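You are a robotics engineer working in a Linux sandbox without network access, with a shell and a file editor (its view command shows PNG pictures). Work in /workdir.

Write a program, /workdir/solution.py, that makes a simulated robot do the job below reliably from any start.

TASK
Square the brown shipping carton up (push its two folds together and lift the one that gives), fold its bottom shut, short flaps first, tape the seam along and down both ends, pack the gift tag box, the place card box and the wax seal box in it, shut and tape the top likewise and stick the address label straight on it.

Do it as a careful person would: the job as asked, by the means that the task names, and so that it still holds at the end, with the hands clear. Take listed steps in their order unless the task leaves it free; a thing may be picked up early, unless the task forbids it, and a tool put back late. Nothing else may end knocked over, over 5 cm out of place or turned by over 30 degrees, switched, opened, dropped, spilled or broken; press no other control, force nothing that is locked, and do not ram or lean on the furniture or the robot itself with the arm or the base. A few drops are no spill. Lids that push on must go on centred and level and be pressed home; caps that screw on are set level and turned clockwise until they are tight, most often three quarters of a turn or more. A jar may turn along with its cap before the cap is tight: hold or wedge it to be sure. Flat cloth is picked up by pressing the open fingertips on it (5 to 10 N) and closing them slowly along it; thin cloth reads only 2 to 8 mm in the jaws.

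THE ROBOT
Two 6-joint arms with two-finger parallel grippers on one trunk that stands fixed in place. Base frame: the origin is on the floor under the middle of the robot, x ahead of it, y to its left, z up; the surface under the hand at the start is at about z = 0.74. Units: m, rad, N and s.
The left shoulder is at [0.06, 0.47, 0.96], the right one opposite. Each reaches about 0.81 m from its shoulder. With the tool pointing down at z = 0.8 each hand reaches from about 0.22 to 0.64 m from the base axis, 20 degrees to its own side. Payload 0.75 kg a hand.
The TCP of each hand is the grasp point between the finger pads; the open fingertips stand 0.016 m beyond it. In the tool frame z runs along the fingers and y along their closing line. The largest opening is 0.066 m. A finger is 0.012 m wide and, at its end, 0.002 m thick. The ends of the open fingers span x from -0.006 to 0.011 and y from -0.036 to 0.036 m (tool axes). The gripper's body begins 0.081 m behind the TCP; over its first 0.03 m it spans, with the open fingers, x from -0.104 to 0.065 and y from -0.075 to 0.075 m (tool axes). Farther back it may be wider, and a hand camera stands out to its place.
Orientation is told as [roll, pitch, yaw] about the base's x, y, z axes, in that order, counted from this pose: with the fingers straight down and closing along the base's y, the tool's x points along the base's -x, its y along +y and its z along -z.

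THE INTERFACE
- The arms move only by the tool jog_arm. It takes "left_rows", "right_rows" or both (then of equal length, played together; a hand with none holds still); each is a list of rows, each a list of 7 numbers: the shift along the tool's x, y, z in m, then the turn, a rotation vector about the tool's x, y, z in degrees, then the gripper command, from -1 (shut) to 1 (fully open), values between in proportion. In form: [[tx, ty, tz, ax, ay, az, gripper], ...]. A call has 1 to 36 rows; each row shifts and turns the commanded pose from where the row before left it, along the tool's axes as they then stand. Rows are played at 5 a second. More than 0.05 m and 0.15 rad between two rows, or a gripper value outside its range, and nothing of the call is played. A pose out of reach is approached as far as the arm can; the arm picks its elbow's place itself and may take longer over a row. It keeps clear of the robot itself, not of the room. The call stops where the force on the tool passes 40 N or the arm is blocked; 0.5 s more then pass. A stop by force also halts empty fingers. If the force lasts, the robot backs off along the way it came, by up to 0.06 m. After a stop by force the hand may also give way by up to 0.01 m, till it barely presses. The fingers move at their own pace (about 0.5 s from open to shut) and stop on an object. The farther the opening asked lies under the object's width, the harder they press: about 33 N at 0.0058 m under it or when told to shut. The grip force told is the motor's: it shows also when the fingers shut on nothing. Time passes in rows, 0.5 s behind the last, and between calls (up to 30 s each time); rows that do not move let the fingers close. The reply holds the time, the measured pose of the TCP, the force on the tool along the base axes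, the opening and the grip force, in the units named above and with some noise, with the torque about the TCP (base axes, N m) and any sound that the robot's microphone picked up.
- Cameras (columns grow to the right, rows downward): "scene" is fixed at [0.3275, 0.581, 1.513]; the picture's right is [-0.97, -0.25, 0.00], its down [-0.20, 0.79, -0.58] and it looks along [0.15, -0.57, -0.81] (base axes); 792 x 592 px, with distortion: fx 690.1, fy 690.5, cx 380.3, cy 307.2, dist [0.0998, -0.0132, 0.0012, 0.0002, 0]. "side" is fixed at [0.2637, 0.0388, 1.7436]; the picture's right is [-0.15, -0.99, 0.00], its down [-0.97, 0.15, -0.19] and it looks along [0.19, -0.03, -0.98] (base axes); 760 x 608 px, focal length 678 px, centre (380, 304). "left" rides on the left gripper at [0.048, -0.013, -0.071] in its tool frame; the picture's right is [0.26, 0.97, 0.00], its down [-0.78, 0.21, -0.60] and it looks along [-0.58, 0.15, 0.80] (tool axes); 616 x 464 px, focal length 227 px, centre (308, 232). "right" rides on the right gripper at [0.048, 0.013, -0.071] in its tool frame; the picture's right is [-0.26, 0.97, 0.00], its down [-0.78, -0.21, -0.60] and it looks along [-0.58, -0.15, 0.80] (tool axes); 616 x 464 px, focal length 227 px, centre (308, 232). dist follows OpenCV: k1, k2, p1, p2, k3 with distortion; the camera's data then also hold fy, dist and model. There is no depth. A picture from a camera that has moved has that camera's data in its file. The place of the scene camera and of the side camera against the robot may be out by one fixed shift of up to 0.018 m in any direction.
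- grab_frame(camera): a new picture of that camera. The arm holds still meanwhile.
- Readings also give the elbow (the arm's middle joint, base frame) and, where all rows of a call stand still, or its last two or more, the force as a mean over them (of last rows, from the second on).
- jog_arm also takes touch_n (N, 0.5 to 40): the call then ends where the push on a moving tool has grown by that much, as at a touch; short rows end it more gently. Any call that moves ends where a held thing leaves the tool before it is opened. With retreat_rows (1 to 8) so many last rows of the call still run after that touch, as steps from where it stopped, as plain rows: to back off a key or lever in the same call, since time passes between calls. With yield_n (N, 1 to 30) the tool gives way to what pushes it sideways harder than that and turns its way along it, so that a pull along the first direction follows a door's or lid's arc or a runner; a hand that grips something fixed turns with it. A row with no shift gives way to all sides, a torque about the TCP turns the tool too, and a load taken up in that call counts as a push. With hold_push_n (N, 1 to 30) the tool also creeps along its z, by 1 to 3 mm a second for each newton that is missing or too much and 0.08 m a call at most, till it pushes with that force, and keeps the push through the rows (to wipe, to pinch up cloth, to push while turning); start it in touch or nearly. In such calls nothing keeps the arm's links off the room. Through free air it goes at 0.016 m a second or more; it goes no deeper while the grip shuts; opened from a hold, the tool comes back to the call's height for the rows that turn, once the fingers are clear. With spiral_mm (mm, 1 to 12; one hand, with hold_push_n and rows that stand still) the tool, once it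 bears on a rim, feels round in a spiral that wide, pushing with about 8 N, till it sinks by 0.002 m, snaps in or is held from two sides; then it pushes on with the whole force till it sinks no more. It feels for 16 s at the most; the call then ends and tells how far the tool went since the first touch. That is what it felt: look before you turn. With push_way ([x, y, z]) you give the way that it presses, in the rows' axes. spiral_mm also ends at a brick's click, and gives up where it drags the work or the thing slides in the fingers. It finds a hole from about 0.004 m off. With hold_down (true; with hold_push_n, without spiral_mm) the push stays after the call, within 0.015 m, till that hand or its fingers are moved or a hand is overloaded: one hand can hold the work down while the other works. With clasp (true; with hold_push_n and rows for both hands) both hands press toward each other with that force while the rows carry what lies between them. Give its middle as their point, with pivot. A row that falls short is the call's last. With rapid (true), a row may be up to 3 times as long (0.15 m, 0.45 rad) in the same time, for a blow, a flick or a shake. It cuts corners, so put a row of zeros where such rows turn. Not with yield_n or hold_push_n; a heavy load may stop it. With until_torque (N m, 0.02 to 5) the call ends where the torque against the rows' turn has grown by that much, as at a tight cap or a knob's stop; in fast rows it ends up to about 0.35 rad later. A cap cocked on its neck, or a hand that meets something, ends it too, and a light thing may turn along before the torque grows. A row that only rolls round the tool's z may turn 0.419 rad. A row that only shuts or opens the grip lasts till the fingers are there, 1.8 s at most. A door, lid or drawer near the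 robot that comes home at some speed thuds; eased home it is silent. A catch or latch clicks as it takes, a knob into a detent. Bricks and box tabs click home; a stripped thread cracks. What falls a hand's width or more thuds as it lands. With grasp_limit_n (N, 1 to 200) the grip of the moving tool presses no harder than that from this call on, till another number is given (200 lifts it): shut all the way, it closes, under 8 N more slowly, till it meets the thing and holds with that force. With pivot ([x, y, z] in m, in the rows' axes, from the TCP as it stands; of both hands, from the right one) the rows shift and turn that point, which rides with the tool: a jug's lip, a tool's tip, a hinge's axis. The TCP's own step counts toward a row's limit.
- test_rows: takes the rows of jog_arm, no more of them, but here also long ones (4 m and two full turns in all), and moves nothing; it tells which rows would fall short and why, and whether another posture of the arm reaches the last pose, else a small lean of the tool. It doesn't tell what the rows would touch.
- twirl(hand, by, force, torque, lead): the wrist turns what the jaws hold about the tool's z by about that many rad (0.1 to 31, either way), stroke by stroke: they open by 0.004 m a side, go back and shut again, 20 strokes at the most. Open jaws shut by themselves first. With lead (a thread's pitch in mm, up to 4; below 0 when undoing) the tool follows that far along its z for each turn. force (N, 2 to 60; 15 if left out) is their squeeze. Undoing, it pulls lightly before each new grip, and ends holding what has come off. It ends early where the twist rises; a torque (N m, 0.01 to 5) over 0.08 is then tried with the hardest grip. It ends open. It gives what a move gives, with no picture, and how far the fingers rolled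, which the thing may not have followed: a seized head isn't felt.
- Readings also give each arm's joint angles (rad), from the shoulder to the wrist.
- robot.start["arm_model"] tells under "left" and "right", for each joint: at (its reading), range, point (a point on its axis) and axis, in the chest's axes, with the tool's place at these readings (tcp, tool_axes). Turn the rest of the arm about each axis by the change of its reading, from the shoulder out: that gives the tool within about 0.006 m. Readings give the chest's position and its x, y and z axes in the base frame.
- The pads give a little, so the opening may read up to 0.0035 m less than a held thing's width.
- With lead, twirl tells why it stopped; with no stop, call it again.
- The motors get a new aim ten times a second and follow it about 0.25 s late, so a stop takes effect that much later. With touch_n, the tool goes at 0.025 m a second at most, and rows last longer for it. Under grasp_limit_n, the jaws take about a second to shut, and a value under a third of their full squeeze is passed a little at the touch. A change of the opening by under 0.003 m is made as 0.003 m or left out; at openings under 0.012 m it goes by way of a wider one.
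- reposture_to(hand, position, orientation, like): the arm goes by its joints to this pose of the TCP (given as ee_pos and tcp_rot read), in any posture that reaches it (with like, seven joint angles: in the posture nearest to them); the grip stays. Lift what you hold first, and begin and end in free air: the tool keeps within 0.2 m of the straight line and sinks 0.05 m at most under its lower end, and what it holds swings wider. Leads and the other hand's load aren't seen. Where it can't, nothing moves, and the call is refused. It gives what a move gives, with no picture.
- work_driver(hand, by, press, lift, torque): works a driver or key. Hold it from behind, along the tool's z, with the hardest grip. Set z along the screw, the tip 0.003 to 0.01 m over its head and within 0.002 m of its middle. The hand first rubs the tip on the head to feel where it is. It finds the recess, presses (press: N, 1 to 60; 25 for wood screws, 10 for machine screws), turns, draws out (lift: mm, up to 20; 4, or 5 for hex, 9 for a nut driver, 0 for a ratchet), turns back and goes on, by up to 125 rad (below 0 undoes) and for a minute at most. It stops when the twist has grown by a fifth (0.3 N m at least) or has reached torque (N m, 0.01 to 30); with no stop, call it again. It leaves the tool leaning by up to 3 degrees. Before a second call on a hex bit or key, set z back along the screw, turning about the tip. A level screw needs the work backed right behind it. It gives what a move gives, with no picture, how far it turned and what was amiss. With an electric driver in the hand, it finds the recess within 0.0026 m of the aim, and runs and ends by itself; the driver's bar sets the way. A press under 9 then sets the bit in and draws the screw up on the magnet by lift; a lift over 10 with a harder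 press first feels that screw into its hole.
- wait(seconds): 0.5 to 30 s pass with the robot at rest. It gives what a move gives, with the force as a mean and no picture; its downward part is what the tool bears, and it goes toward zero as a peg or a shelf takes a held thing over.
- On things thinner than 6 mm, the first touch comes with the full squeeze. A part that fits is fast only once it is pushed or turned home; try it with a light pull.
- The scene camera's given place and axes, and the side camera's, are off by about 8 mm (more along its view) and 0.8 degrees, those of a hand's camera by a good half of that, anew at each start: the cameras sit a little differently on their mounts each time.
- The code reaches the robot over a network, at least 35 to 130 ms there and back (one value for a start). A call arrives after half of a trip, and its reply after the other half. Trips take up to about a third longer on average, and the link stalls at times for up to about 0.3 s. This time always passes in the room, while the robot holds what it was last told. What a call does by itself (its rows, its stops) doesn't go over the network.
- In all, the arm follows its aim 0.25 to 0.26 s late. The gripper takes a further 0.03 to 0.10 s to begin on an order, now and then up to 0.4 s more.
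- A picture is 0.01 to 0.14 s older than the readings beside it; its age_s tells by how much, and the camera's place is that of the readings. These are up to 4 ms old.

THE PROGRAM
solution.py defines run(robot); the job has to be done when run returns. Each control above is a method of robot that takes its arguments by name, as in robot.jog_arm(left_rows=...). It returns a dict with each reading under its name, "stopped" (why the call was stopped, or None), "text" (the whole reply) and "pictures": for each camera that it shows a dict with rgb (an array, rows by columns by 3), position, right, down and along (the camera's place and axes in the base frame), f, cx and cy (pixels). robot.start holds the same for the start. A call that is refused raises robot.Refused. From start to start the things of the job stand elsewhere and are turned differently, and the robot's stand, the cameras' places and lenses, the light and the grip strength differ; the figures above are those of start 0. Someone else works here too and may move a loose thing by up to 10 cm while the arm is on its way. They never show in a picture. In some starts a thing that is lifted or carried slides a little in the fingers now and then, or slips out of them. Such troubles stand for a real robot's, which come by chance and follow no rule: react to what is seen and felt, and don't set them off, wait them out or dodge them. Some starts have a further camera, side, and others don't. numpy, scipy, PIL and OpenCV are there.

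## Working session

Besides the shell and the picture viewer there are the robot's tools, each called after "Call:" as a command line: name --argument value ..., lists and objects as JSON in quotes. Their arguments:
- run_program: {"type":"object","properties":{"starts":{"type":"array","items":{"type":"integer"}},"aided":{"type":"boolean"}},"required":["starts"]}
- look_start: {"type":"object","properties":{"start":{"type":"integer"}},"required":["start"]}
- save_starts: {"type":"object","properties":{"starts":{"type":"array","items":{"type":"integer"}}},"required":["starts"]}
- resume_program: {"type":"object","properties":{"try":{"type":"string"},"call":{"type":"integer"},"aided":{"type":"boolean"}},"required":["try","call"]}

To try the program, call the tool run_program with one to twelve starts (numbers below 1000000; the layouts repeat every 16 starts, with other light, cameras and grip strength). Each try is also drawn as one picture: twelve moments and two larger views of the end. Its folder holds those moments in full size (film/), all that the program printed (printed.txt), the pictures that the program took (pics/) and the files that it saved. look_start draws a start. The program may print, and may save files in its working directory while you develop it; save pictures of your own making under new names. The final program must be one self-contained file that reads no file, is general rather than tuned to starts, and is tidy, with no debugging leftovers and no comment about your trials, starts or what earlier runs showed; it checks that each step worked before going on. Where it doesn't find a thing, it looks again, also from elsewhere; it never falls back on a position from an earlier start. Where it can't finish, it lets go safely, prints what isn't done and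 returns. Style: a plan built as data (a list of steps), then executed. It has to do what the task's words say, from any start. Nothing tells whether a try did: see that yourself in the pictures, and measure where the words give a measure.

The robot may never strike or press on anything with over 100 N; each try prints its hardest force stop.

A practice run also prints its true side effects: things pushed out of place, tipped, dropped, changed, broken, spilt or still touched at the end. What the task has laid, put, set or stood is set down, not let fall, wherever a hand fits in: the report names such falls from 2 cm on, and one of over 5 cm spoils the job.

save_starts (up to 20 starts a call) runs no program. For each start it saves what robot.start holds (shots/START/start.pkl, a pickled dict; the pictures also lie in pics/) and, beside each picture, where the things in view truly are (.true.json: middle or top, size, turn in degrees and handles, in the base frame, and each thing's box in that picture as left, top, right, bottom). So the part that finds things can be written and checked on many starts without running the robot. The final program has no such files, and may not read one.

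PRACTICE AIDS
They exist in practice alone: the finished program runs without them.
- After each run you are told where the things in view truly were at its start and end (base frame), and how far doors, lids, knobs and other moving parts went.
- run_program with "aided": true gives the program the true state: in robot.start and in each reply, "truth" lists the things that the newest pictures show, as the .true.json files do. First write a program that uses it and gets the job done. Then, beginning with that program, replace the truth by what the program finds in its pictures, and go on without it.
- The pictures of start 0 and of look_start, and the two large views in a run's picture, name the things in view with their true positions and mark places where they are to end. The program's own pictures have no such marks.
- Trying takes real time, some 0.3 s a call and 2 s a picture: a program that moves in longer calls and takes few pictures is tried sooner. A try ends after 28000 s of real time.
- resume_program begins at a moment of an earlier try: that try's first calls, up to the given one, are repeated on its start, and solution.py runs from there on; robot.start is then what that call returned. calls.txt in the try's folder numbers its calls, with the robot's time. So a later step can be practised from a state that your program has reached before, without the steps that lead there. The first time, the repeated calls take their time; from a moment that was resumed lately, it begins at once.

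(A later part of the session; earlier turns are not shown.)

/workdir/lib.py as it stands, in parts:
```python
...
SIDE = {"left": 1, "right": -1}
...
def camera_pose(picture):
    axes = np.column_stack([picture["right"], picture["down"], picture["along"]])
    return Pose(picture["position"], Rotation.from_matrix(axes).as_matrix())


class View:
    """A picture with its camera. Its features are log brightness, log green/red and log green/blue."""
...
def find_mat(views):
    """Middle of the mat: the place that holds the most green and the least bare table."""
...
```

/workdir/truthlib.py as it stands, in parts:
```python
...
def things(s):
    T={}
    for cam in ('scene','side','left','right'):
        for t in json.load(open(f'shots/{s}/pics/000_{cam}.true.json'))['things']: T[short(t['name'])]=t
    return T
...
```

View /workdir/v/a.png

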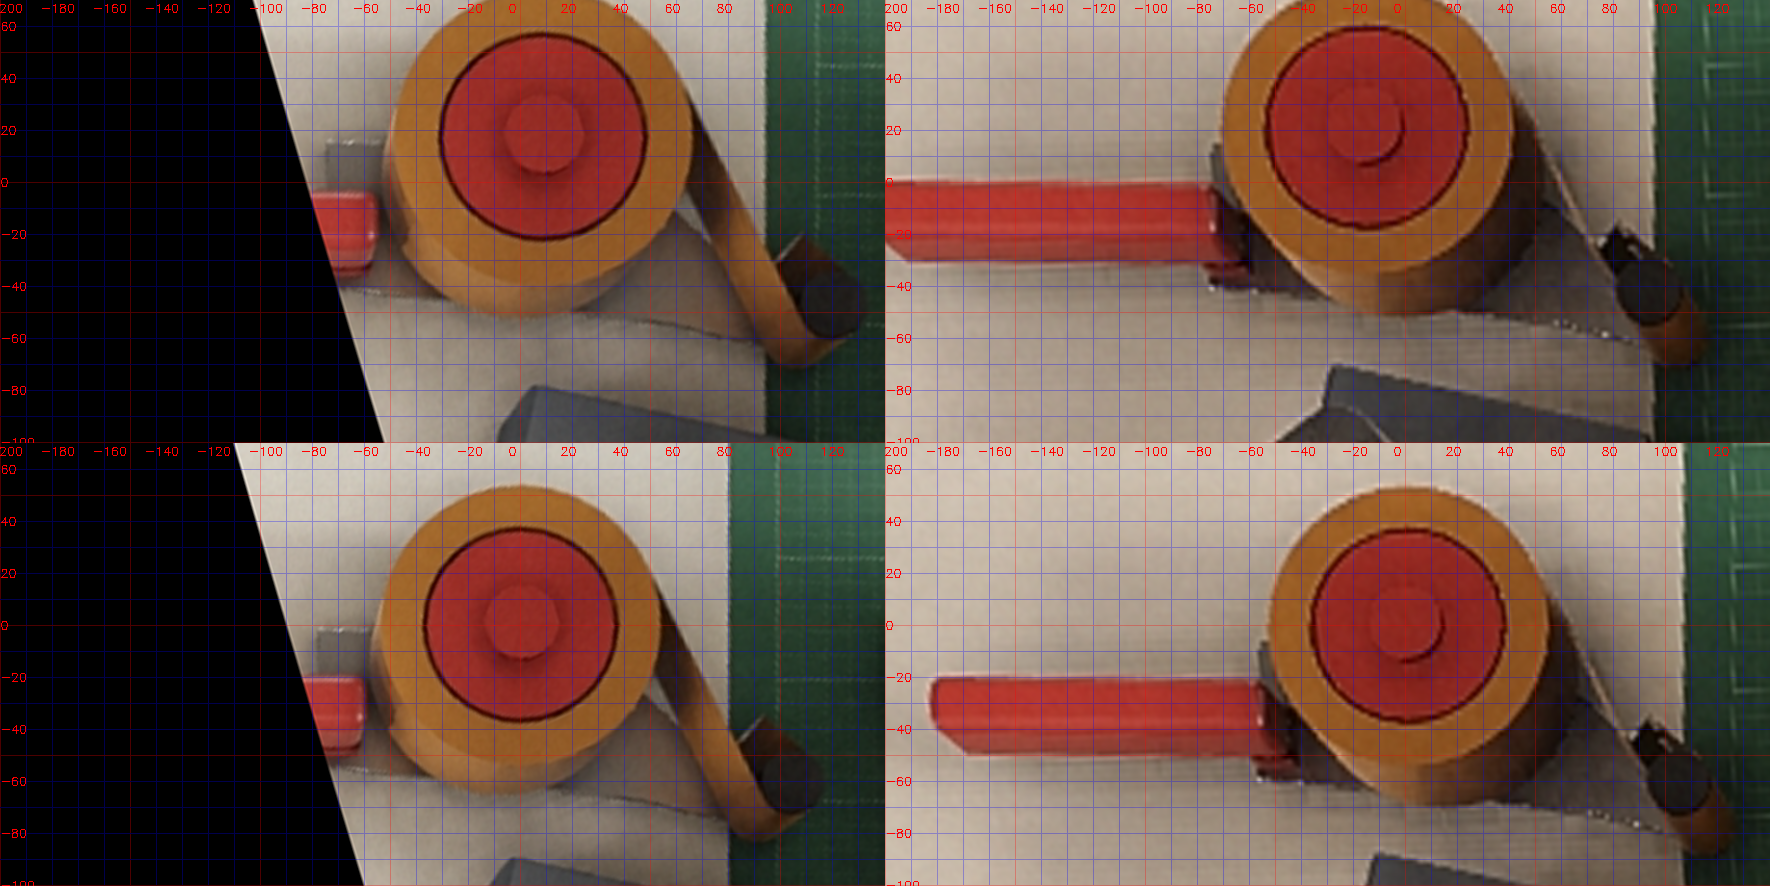

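```bash
cd /workdir
cat truthlib.py | head -20; cat > t.py <<'EOF'
from lib import *
from truthlib import things
import pickle
for s in range(16):
    st=pickle.load(open(f'shots/{s}/start.pkl','rb')); T=things(s)
    views=[View(n,p,camera_pose(p)) for n,p in st['pictures'].items() if n not in SIDE]
    mat=find_mat(views)
    def f(k):
        t=T.get(k)
        return '      -       ' if t is None else f"{t['centre'][0]:.2f},{t['centre'][1]:5.2f},{t['yaw']:4.0f}"
    print(f'{s:2d}',len(views),np.round(mat[:2],2),'C',f('C'),'gun',f('red_tape_gun'),'fd',f('label_feeder'),'pk',f('gift_tag_box'),'bl',f('place_card_box'),'gr',f('wax_seal_box'))
    if s==0: print({k:v.get('size') for k,v in T.items()})
print(set((k,tuple(things(s)[k]['size'])) for s in range(16) for k in things(s) if 'box' in k or 'board' in k))
EOF
python3 t.py
```

```text
from lib import *
import json
def things(s):
    T={}
    for cam in ('scene','side','left','right'):
        for t in json.load(open(f'shots/{s}/pics/000_{cam}.true.json'))['things']: T[short(t['name'])]=t
    return T
if __name__=='__main__':
  print({k:(v.get('centre'),v.get('size'),v.get('yaw')) for k,v in things(15).items() if k[0]!='C'})
  ims=[]
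  for s in range(16):
    T=things(s); im=np.full((260,390,3),255,np.uint8)
    def px(p): return np.int32(np.c_[195-p[:,1]*300,260-(p[:,0]-0.1)*300]*16)
    def rect(c,size,yaw,col):
        P=np.array([[1,1],[1,-1],[-1,-1],[-1,1]])*np.array(size[:2])/2@rot(rad(yaw)*EZ)[:2,:2].T+c[:2]; cv2.polylines(im,[px(P)],True,col,1,cv2.LINE_AA,4)
    for x in (0.3,0.4,0.5,0.6): cv2.polylines(im,[px(np.array([[x,-.6],[x,.6]]))],False,(225,225,225),1,8,4)
    for y in (-.4,-.2,0,.2,.4): cv2.polylines(im,[px(np.array([[.1,y],[.9,y]]))],False,(225,225,225),1,8,4)
    for k,t in T.items():
        if k.startswith('C') or 'size' not in t: continue
        rect(np.array(t['centre']),t['size'],t['yaw'],(0,0,255) if 'gun' in k else (0,0,0))
 0 2 [0.52 0.1 ] C 0.44, 0.09, -69 gun       -        fd 0.42, 0.37, -90 pk 0.47,-0.37,  73 bl 0.52,-0.24,  73 gr 0.57,-0.33,  73
{'C': [0.21, 0.091, 0.004], 'gift_tag_box': [0.05, 0.085, 0.032], 'C_inside': [0.198, 0.138], 'place_card_box': [0.054, 0.1, 0.03], 'wax_seal_box': [0.045, 0.06, 0.036], 'address_label': [0.05, 0.076, 0.0], 'C_back_bottom_flap': None, 'C_left_bottom_flap': None, 'C_back_wall': None, 'C_front_bottom_flap': None, 'C_left_wall': None, 'order_board': [0.22, 0.2, 0.008], 'C_left_top_flap': None, 'C_front_top_flap': None, 'C_back_top_flap': None, 'label_feeder': [0.12, 0.118, 0.075]}
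 1 2 [0.61 0.14] C 0.54, 0.19,-104 gun       -        fd 0.49, 0.48, -76 pk 0.64,-0.35, 154 bl 0.51,-0.27, 154 gr 0.61,-0.24, 154
 2 2 [0.56 0.08] C       -        gun       -        fd 0.48, 0.34, -79 pk 0.52,-0.24,-111 bl 0.46,-0.37,-111 gr 0.42,-0.28,-111
 3 2 [0.52 0.09] C       -        gun       -        fd 0.37, 0.33, -80 pk 0.43,-0.32,  15 bl 0.57,-0.29,  15 gr 0.52,-0.39,  15
 4 2 [0.48 0.08] C       -        gun       -        fd       -        pk 0.37,-0.23, -39 bl 0.47,-0.33, -39 gr 0.37,-0.34, -39
 5 2 [0.48 0.08] C 0.41, 0.09,-103 gun       -        fd 0.34, 0.35, -73 pk 0.39,-0.28, -17 bl 0.53,-0.33, -17 gr 0.44,-0.38, -17
 6 2 [ 0.45 -0.07] C       -        gun       -        fd 0.35, 0.26,-118 pk 0.52,-0.45,-141 bl 0.40,-0.54,-141 gr 0.41,-0.43,-141
 7 2 [0.5  0.03] C 0.46, 0.09, -97 gun       -        fd 0.37, 0.35, -81 pk 0.44,-0.43,  69 bl 0.50,-0.30,  69 gr 0.54,-0.39,  69
 8 2 [ 0.45 -0.07] C       -        gun 0.52, 0.28, -88 fd 0.34, 0.22,-111 pk 0.45,-0.43,-111 bl 0.39,-0.56,-111 gr 0.34,-0.47,-111
 9 2 [ 0.47 -0.  ] C       -        gun       -        fd 0.37, 0.24,-100 pk 0.46,-0.34,-104 bl 0.42,-0.47,-104 gr 0.36,-0.39,-104
10 2 [0.51 0.03] C       -        gun       -        fd 0.37, 0.29, -94 pk 0.39,-0.40,  53 bl 0.48,-0.29,  53 gr 0.50,-0.40,  53
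11 2 [0.56 0.04] C       -        gun       -        fd 0.47, 0.28, -60 pk 0.52,-0.28, -16 bl 0.65,-0.34, -16 gr 0.56,-0.39, -16
12 2 [0.46 0.08] C       -        gun       -        fd 0.34, 0.38,-108 pk 0.47,-0.35,-155 bl 0.33,-0.41,-155 gr 0.37,-0.31,-155
13 2 [ 0.52 -0.03] C 0.47, 0.01, -88 gun       -        fd       -        pk 0.39,-0.46,  62 bl 0.47,-0.34,  62 gr 0.50,-0.43,  62
14 2 [ 0.52 -0.02] C 0.47, 0.05, -95 gun       -        fd 0.41, 0.26,-107 pk 0.42,-0.32, -23 bl 0.55,-0.39, -23 gr 0.45,-0.43, -23
15 2 [ 0.52 -0.02] C 0.48, 0.03, -87 gun 0.58, 0.33, -90 fd 0.43, 0.26,-103 pk 0.60,-0.35,-165 bl 0.46,-0.38,-165 gr 0.51,-0.29,-165
{('order_board', (0.22, 0.2, 0.008)), ('gift_tag_box', (0.05, 0.085, 0.032)), ('place_card_box', (0.054, 0.1, 0.03)), ('wax_seal_box', (0.045, 0.06, 0.036))}
```

```bash
cd /workdir; ls
```

```text
__pycache__
calib.pkl
dry.py
e.py
fitarm.py
last
lib.py
mk
mont.py
old
pics
runs
shots
shots.png
solution.py
src
start0
t.py
truthlib.py
v
```

```bash
cd /workdir; cat src/a_geo.py src/c_rig.py
```

```text
import cv2
import numpy as np
from scipy.optimize import least_squares
from scipy.spatial.transform import Rotation

# ---------------------------------------------------------------- geometry

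EX, EY, EZ = np.eye(3)
TABLE = 0.74
rad, deg = np.radians, np.degrees
norm = np.linalg.norm


class Trouble(Exception):
    """A step did not come off."""


def vec(*a):
    return np.array(a, float)


def unit(v):
    v = np.asarray(v, float)
    return v / norm(v)


def rot(v):
    """Rotation matrix of a rotation vector."""
    t = norm(v)
    if t < 1e-12:
        return np.eye(3)
    x, y, z = np.asarray(v) / t
    k = np.array([[0, -z, y], [z, 0, -x], [-y, x, 0]])
    return np.eye(3) + np.sin(t) * k + (1 - np.cos(t)) * k @ k


def rotvec(R):
    return Rotation.from_matrix(R).as_rotvec()


def wrap(a, period=2 * np.pi):
    return (a + period / 2) % period - period / 2


def heading(a):
    return vec(np.cos(a), np.sin(a), 0)


def aim(z, x):
    """Axes whose z is as given and whose x lies as near as it can to the given one."""
    z = unit(z)
    x = unit(x - z * (z @ np.asarray(x, float)))
    return np.column_stack([x, np.cross(z, x), z])


class Pose:
    """A place and axes; pose @ pose chains them, pose(points) maps points outward."""

    def __init__(self, p=(0, 0, 0), R=np.eye(3)):
        self.p, self.R = np.array(p, float), np.array(R, float)

    def __matmul__(self, other):
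        return Pose(self.p + self.R @ other.p, self.R @ other.R)

    def __call__(self, points):
        return np.asarray(points, float) @ self.R.T + self.p

    def __add__(self, shift):
        return Pose(self.p + shift, self.R)

    def inv(self):
        return Pose(-self.R.T @ self.p, self.R.T)

    def toward(self, other, t):
        return Pose(self.p + t * (other.p - self.p), self.R @ rot(t * rotvec(self.R.T @ other.R)))

    def gap(self, other):
        return norm(other.p - self.p), norm(rotvec(self.R.T @ other.R))


# ---------------------------------------------------------------- the arms' kinematics

SIDE = {"left": 1, "right": -1}
Q_LOW = vec(-3.054, -1.815, 0.035, -3.054, -1.832, -3.054)
Q_HIGH = vec(3.054, 1.221, 3.106, 3.054, 2.199, 3.054)
UPPER, CRANK, FORE, HAND = np.hypot(0.3, 0.06), np.arctan2(0.06, 0.3), 0.3, 0.2
DOWN = np.diag([-1.0, 1.0, -1.0])
FLANGE = np.array([[0, 0, 1], [0, 1, 0], [-1, 0, 0.0]])
TIP = vec(0.004, 0, 0.016)


def shoulder(hand):
    return vec(0.06, 0.47 * SIDE[hand], 0.96)


def chain(hand, q):
    """Points on the six joint axes, the axes and the pose of the TCP."""
    s, base = SIDE[hand], shoulder(hand)
    R1 = rot(-s * q[0] * EZ)
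    elbow = base + R1 @ rot(q[1] * EY) @ vec(0.06, 0, 0.3)
    R3 = R1 @ rot((q[1] + q[2] - np.pi / 2) * EY)
    wrist = elbow + FORE * R3[:, 0]
    R4 = R3 @ rot(-s * q[3] * EX)
    R6 = R4 @ rot(q[4] * EY) @ rot(-s * q[5] * EX)
    axes = [-s * EZ, R1[:, 1], R1[:, 1], -s * R3[:, 0], R4[:, 1], -s * R6[:, 0]]
    points = [base, base, elbow, wrist, wrist, wrist]
    return np.array(points), np.array(axes), Pose(wrist + HAND * R6[:, 0], R6 @ FLANGE)


def forward(hand, q):
    return chain(hand, q)[2]


def inverse(hand, pose, near):
    """Elbow-up joint angles for a pose, the nearest to `near` first; limits are not checked."""
    s = SIDE[hand]
    w = pose.p - HAND * pose.R[:, 2] - shoulder(hand)
    c = (w @ w - UPPER ** 2 - FORE ** 2) / (2 * UPPER * FORE)
    if abs(c) > 1:
        return []
    bend = np.arccos(c)
    q1 = -s * np.arctan2(w[1], w[0])
    q2 = np.arctan2(np.hypot(w[0], w[1]), w[2]) - np.arctan2(FORE * np.sin(bend), UPPER + FORE * c) - CRANK
    q3 = bend + CRANK
    M = (rot(-s * q1 * EZ) @ rot((q2 + q3 - np.pi / 2) * EY)).T @ pose.R @ FLANGE.T
    found = [vec(q1, q2, q3, -s * np.arctan2(k * M[1, 0], -k * M[2, 0]), k * np.arccos(np.clip(M[0, 0], -1, 1)),
                 -s * np.arctan2(k * M[0, 1], k * M[0, 2])) for k in (1, -1)]
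    return sorted(found, key=lambda q: np.abs(q - near)[3:].sum())


# ---------------------------------------------------------------- moving the arms

LAG = rad(vec(0.1, 0.8, 0.48, 0.25, 0.27, 0.2))         # how far friction keeps each joint behind its command
DROOP = rad(vec(0, 0.21, 0.3, 1.6, 1.6, 1.6))           # how far each joint sinks for 1 N m of the arm's own weight
GIVE = rad(vec(0.76, 0.18, 0.16, 0.85, 0.16, 3.0))      # how far each joint gives to 1 N m from outside
STRETCHED = vec(-9, -9, CRANK + 0.1, -9, -9, -9)
ERROR_SPREAD = np.r_[rad(vec(0.8, 0.5, 0.5, 3, 2, 3)), 0.012, 0.012, 0.002, [0.0035] * 3, [rad(0.5)] * 3]


def read_pose(reply, hand):
    return Pose(reply[hand + "_ee_pos"], Rotation.from_euler("xyz", reply[hand + "_tcp_rot"]).as_matrix() @ DOWN)


def tips_at(point, R):
    """The pose of the TCP that puts the middle of the fingertips at a point."""
    return Pose(point - R @ TIP, R)


class Arm:
    """One arm: how its true pose differs from its readings, and what to command to reach a true pose."""

    def __init__(self, hand, start):
        self.hand, self.side = hand, SIDE[hand]
        self.error = np.zeros(15)                       # joint offsets, shift of the base, shift and turn of the camera
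        self.sightings = []
        self.command = read_pose(start, hand)
        self.mount = self.command.inv() @ camera_pose(start["pictures"][hand])
        self.read(start)
        self.aim = self.q.copy()                        # the joint readings that the last row was meant to give
        self.trend, self.bias = np.zeros(6), np.zeros(6)
        self.grip, self.load, self.push, self.point = 1.0, (0.0, np.zeros(3)), np.zeros(3), TIP

    def read(self, reply):
        rough = np.delete(reply[self.hand + "_joint angles"], 2)
        self.q = (inverse(self.hand, read_pose(reply, self.hand), rough) or [rough])[0]
        self.opening = reply[self.hand + "_finger_gap"]
        self.force = vec(*reply[self.hand + "_wrist_force"])

    def true(self, q, error=None):
        error = self.error if error is None else error
        return forward(self.hand, q + error[:6]) + error[6:9]

    def eye(self, error=None):
        error = self.error if error is None else error
        return Pose(self.mount.p + error[9:12], rot(error[12:]) @ self.mount.R)

    @property
    def pose(self):
        return self.true(self.q)

    @property
    def goal(self):
        return self.true(self.aim)

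    def solve(self, pose, near=None, margin=0.06):
        """The joint readings for a true pose, or None."""
        near = self.aim if near is None else near
        for q in inverse(self.hand, pose + -self.error[6:9], near + self.error[:6]):
            q = q - self.error[:6]
            if (q > Q_LOW + margin).all() and (q < Q_HIGH - margin).all() and q[2] > CRANK + 0.15:
                return q
        return None

    def sag(self, q):
        """How far the joints give under the arm's own weight, the load and the push that is asked for."""
        points, axes, tcp = chain(self.hand, q)

        def torque(at, force, joints=6):
            return (np.cross(at - points, force) * axes).sum(1) * (np.arange(6) < joints)

        weight = -9.81 * EZ
        own = torque(points[2], 0.7 * weight, 2) + torque(points[3], 0.5 * weight, 3) + torque(tcp((-0.015, 0, -0.12)), 0.3 * weight)
        return DROOP * own + GIVE * (torque(tcp(self.load[1]), self.load[0] * weight) - torque(tcp(self.point), self.push)) + self.bias

    def ask(self, q):
        """What to command for the joints to come to rest at q."""
        self.trend = np.clip(self.trend + (q - self.aim) / rad(0.12), -1, 1)
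        return np.clip(q - self.sag(q) + LAG * self.trend, np.maximum(Q_LOW + 0.01, STRETCHED), Q_HIGH - 0.01)

    def row(self, q):
        command = forward(self.hand, self.ask(q))
        step = self.command.inv() @ command
        shift, turn = step.p, rotvec(step.R)
        shift, turn = shift * min(1, 0.0495 / (norm(shift) + 1e-12)), turn * min(1, 0.149 / (norm(turn) + 1e-12))
        self.command, self.aim = self.command @ Pose(shift, rot(turn)), q
        return [float(x) for x in (*shift, *deg(turn), self.grip)]

    def calibrate(self, q, pose, information):
        """Takes in one sighting of the camera's true pose at the joint readings q."""
        floor = np.diag([0.0005 ** 2] * 3 + [0.002 ** 2] * 3)
        weight = np.linalg.cholesky(np.linalg.inv(np.linalg.inv(information) + floor)).T
        self.sightings.append((q, pose, weight))

        def misses(x):
            out = []
            for q, seen, weight in self.sightings:
                eye = self.true(q, x * ERROR_SPREAD) @ self.eye(x * ERROR_SPREAD)
                out.append(weight @ np.r_[seen.p - eye.p, rotvec(seen.R @ eye.R.T)])
            return np.concatenate(out)

        fit = least_squares(lambda x: np.r_[misses(x), x], self.error / ERROR_SPREAD, loss="soft_l1", f_scale=2.0)
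        self.error = fit.x * ERROR_SPREAD
        return np.abs(misses(fit.x)).max()


class Rig:
    """Both arms and all cameras, in the frame in which the mat lies where it was first seen."""

    def __init__(self, robot):
        self.robot, self.reply = robot, robot.start
        self.arms = {hand: Arm(hand, robot.start) for hand in SIDE}
        self.left, self.right = self.arms["left"], self.arms["right"]
        self.fixed = {name: camera_pose(p) for name, p in robot.start["pictures"].items() if name not in SIDE}
        self.white = {name: vec(5.45, 0, 0.02) for name in robot.start["pictures"]}
        self.mat = None

    def call(self, control, **arguments):
        self.reply = getattr(self.robot, control)(**arguments)
        for arm in self.arms.values():
            arm.read(self.reply)
        return self.reply

    def look(self, name):
        picture = self.robot.grab_frame(camera=name)["pictures"][name]
        if name in self.fixed:
            return View(name, picture, self.fixed[name], self.white[name])
        arm = self.arms[name]
        q = (inverse(name, camera_pose(picture) @ arm.mount.inv(), arm.q) or [arm.q])[0]
        view = View(name, picture, arm.true(q) @ arm.eye(), self.white[name])
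        view.q = q
        return view

    def play(self, tracks, **options):
        """Plays joint tracks ({arm: [q, ...]}) together, a row for each entry. False where it was stopped."""
        count = max(len(track) for track in tracks.values())
        for first in range(0, count, 36):
            rows = {arm.hand + "_rows": [arm.row(track[min(k, len(track) - 1)]) for k in range(first, min(count, first + 36))]
                    for arm, track in tracks.items()}
            reply = self.call("jog_arm", **rows, **options)
            if reply["stopped"] or "out of reach" in reply["text"]:
                for arm in tracks:
                    arm.aim = arm.q.copy()
                    arm.command = forward(arm.hand, arm.q if reply["stopped"] else arm.ask(arm.q))
                return False
        return True

    def follow(self, paths, **options):
        """Plays paths of true poses ({arm: [pose, ...]}) together, with more rows where one would be too long."""
        tracks = {}
        for arm, path in paths.items():
            tracks[arm] = [arm.aim]
            for pose in path:
                q = arm.solve(pose, tracks[arm][-1])
                if q is None or np.abs(q - tracks[arm][-1]).max() > 1.5:
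                    raise Trouble(f"the {arm.hand} hand can't reach {np.round(pose.p, 3)}")
                tracks[arm].append(q)
        count = max(len(track) for track in tracks.values())
        fine = {arm: [] for arm in tracks}
        for k in range(1, count):
            ends = {arm: (track[min(k - 1, len(track) - 1)], track[min(k, len(track) - 1)]) for arm, track in tracks.items()}
            parts = max(joint_rows(arm, a, b) for arm, (a, b) in ends.items())
            for arm, (a, b) in ends.items():
                fine[arm] += [a + (b - a) * (j + 1) / parts for j in range(parts)]
        return self.play(fine, **options)

    def move(self, goals, speed=0.2, **options):
        """Straight lines through one or more poses ({arm: pose or [pose, ...]}), the hands keeping pace."""
        goals = {arm: [arm.goal] + (list(goal) if isinstance(goal, list) else [goal]) for arm, goal in goals.items()}
        paths = {arm: [] for arm in goals}
        for k in range(1, max(len(goal) for goal in goals.values())):
            ends = {arm: (goal[min(k - 1, len(goal) - 1)], goal[min(k, len(goal) - 1)]) for arm, goal in goals.items()}
            parts = max(1, *(int(np.ceil(max(d, a / 3) * 5 / speed - 1e-6)) for d, a in (p.gap(q) for p, q in ends.values())))
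            for arm, (a, b) in ends.items():
                paths[arm] += [a.toward(b, (j + 1) / parts) for j in range(parts)]
        return self.follow(paths, **options)

    def swing(self, goals):
        """Goes by the joints to poses or joint readings, through free air."""
        ends = {arm: arm.solve(goal) if isinstance(goal, Pose) else goal for arm, goal in goals.items()}
        if any(q is None for q in ends.values()):
            raise Trouble("a pose is out of reach")
        parts = max(joint_rows(arm, arm.aim, q) for arm, q in ends.items())
        return self.play({arm: [arm.aim + (q - arm.aim) * (j + 1) / parts for j in range(parts)] for arm, q in ends.items()})

    def sync(self, arm, q):
        """Goes by the joints to q, and leaves the commanded pose known exactly."""
        arm.command, arm.aim = forward(arm.hand, arm.ask(q)), q
        self.call("reposture_to", hand=arm.hand, position=arm.command.p.tolist(), like=np.insert(q, 2, 0).tolist(),
                  orientation=Rotation.from_matrix(arm.command.R @ DOWN).as_euler("xyz").tolist())

    def settle(self, *arms):
        """In free air: learns by how much the joints have missed their aim, and makes up for it."""
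        for arm in arms:
            miss = arm.q - arm.aim
            arm.bias += miss * np.where(miss * arm.trend < 0, 1.0, 0.7)
            arm.trend = np.where(np.abs(miss) > rad(0.15), -np.sign(miss), arm.trend)
        self.play({arm: [arm.aim] for arm in arms})

    def grip(self, grips, rows=1, **options):
        for arm, value in grips.items():
            arm.grip = value
        self.play({arm: [arm.aim] * rows for arm in grips}, **options)


def joint_rows(arm, a, b):
    """How many rows a straight move of the joints takes."""
    poses = [forward(arm.hand, a + (b - a) * t) for t in np.linspace(0, 1, 5 if np.abs(b - a).max() > 0.3 else 2)]
    rate = max(max(d / 0.044, turn / 0.135) for d, turn in (p.gap(q) for p, q in zip(poses, poses[1:]))) * (len(poses) - 1)
    return max(1, int(np.ceil(max(rate, np.abs(b - a).max() / 0.25))))


# ---------------------------------------------------------------- calibration

# camera's place from the mat's middle (y to the hand's own side), height over the table, and the wrist's roll
SIGHTINGS = [(-0.13, 0.22, 0.36, 0.6), (-0.04, 0.14, 0.27, 2.3), (-0.17, 0.05, 0.27, 1.2), (-0.2, 0.15, 0.24, -0.8),
             (-0.02, 0.25, 0.30, -1.9), (-0.12, 0.1, 0.33, -0.2), (-0.1, 0.2, 0.3, 1.7)]


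def parked(arm):
    return vec(0.25, -0.45, 1.75, 0, 1.75, 0.25)


def gaze(arm, eye, target, roll):
    """Joint readings that put the hand's camera at `eye`, looking at `target`, with the wrist rolled about so."""
    poses = [Pose(eye, aim(target - eye, heading(a))) @ arm.eye().inv() for a in np.arange(0, 2 * np.pi, 0.2)]
    found = [q for q in (arm.solve(pose, vec(0, 0, 0, 0, 1.5, roll), 0.15) for pose in poses) if q is not None]
    found = [q for q in found if q[2] > 0.55 and q[4] > 0.25 and abs(q[3]) < 1.4]
    return min(found, key=lambda q: abs(q[5] - roll), default=None)


def calibrate(rig):
    for arm in rig.arms.values():
        rig.sync(arm, parked(arm))
    views = [rig.look(name) for name in rig.fixed]
    rig.mat = find_mat(views)
    if rig.mat is None:
        raise Trouble("the mat is not to be seen")
    for view in views:
        if align_to_mat(view, rig.mat, 0.012, 0.015, (25, 12, 6, 3, 2)) is not None:
            rig.fixed[view.name] = view.pose
        rig.white[view.name] = table_white(view, rig.mat)
    for arm in rig.arms.values():
        for x, y, z, roll in SIGHTINGS:
            q = gaze(arm, rig.mat + vec(x, y * arm.side, z), rig.mat + vec(-0.02, 0.03 * arm.side, 0), roll)
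            if q is None:
                continue
            rig.sync(arm, q)
            view = rig.look(arm.hand)
            information = align_to_mat(view, rig.mat, 0.02, 0.06, (45, 25, 12, 6, 3, 2))
            if information is not None and view.grid_marks > 50:
                rig.white[arm.hand] = table_white(view, rig.mat)
                worst = arm.calibrate(view.q, view.pose, information)
                if len(arm.sightings) >= 5 and worst < 4:
                    break
        rig.sync(arm, parked(arm))
        if len(arm.sightings) < 3:
            raise Trouble(f"the {arm.hand} hand's camera can't be set against the mat")
```

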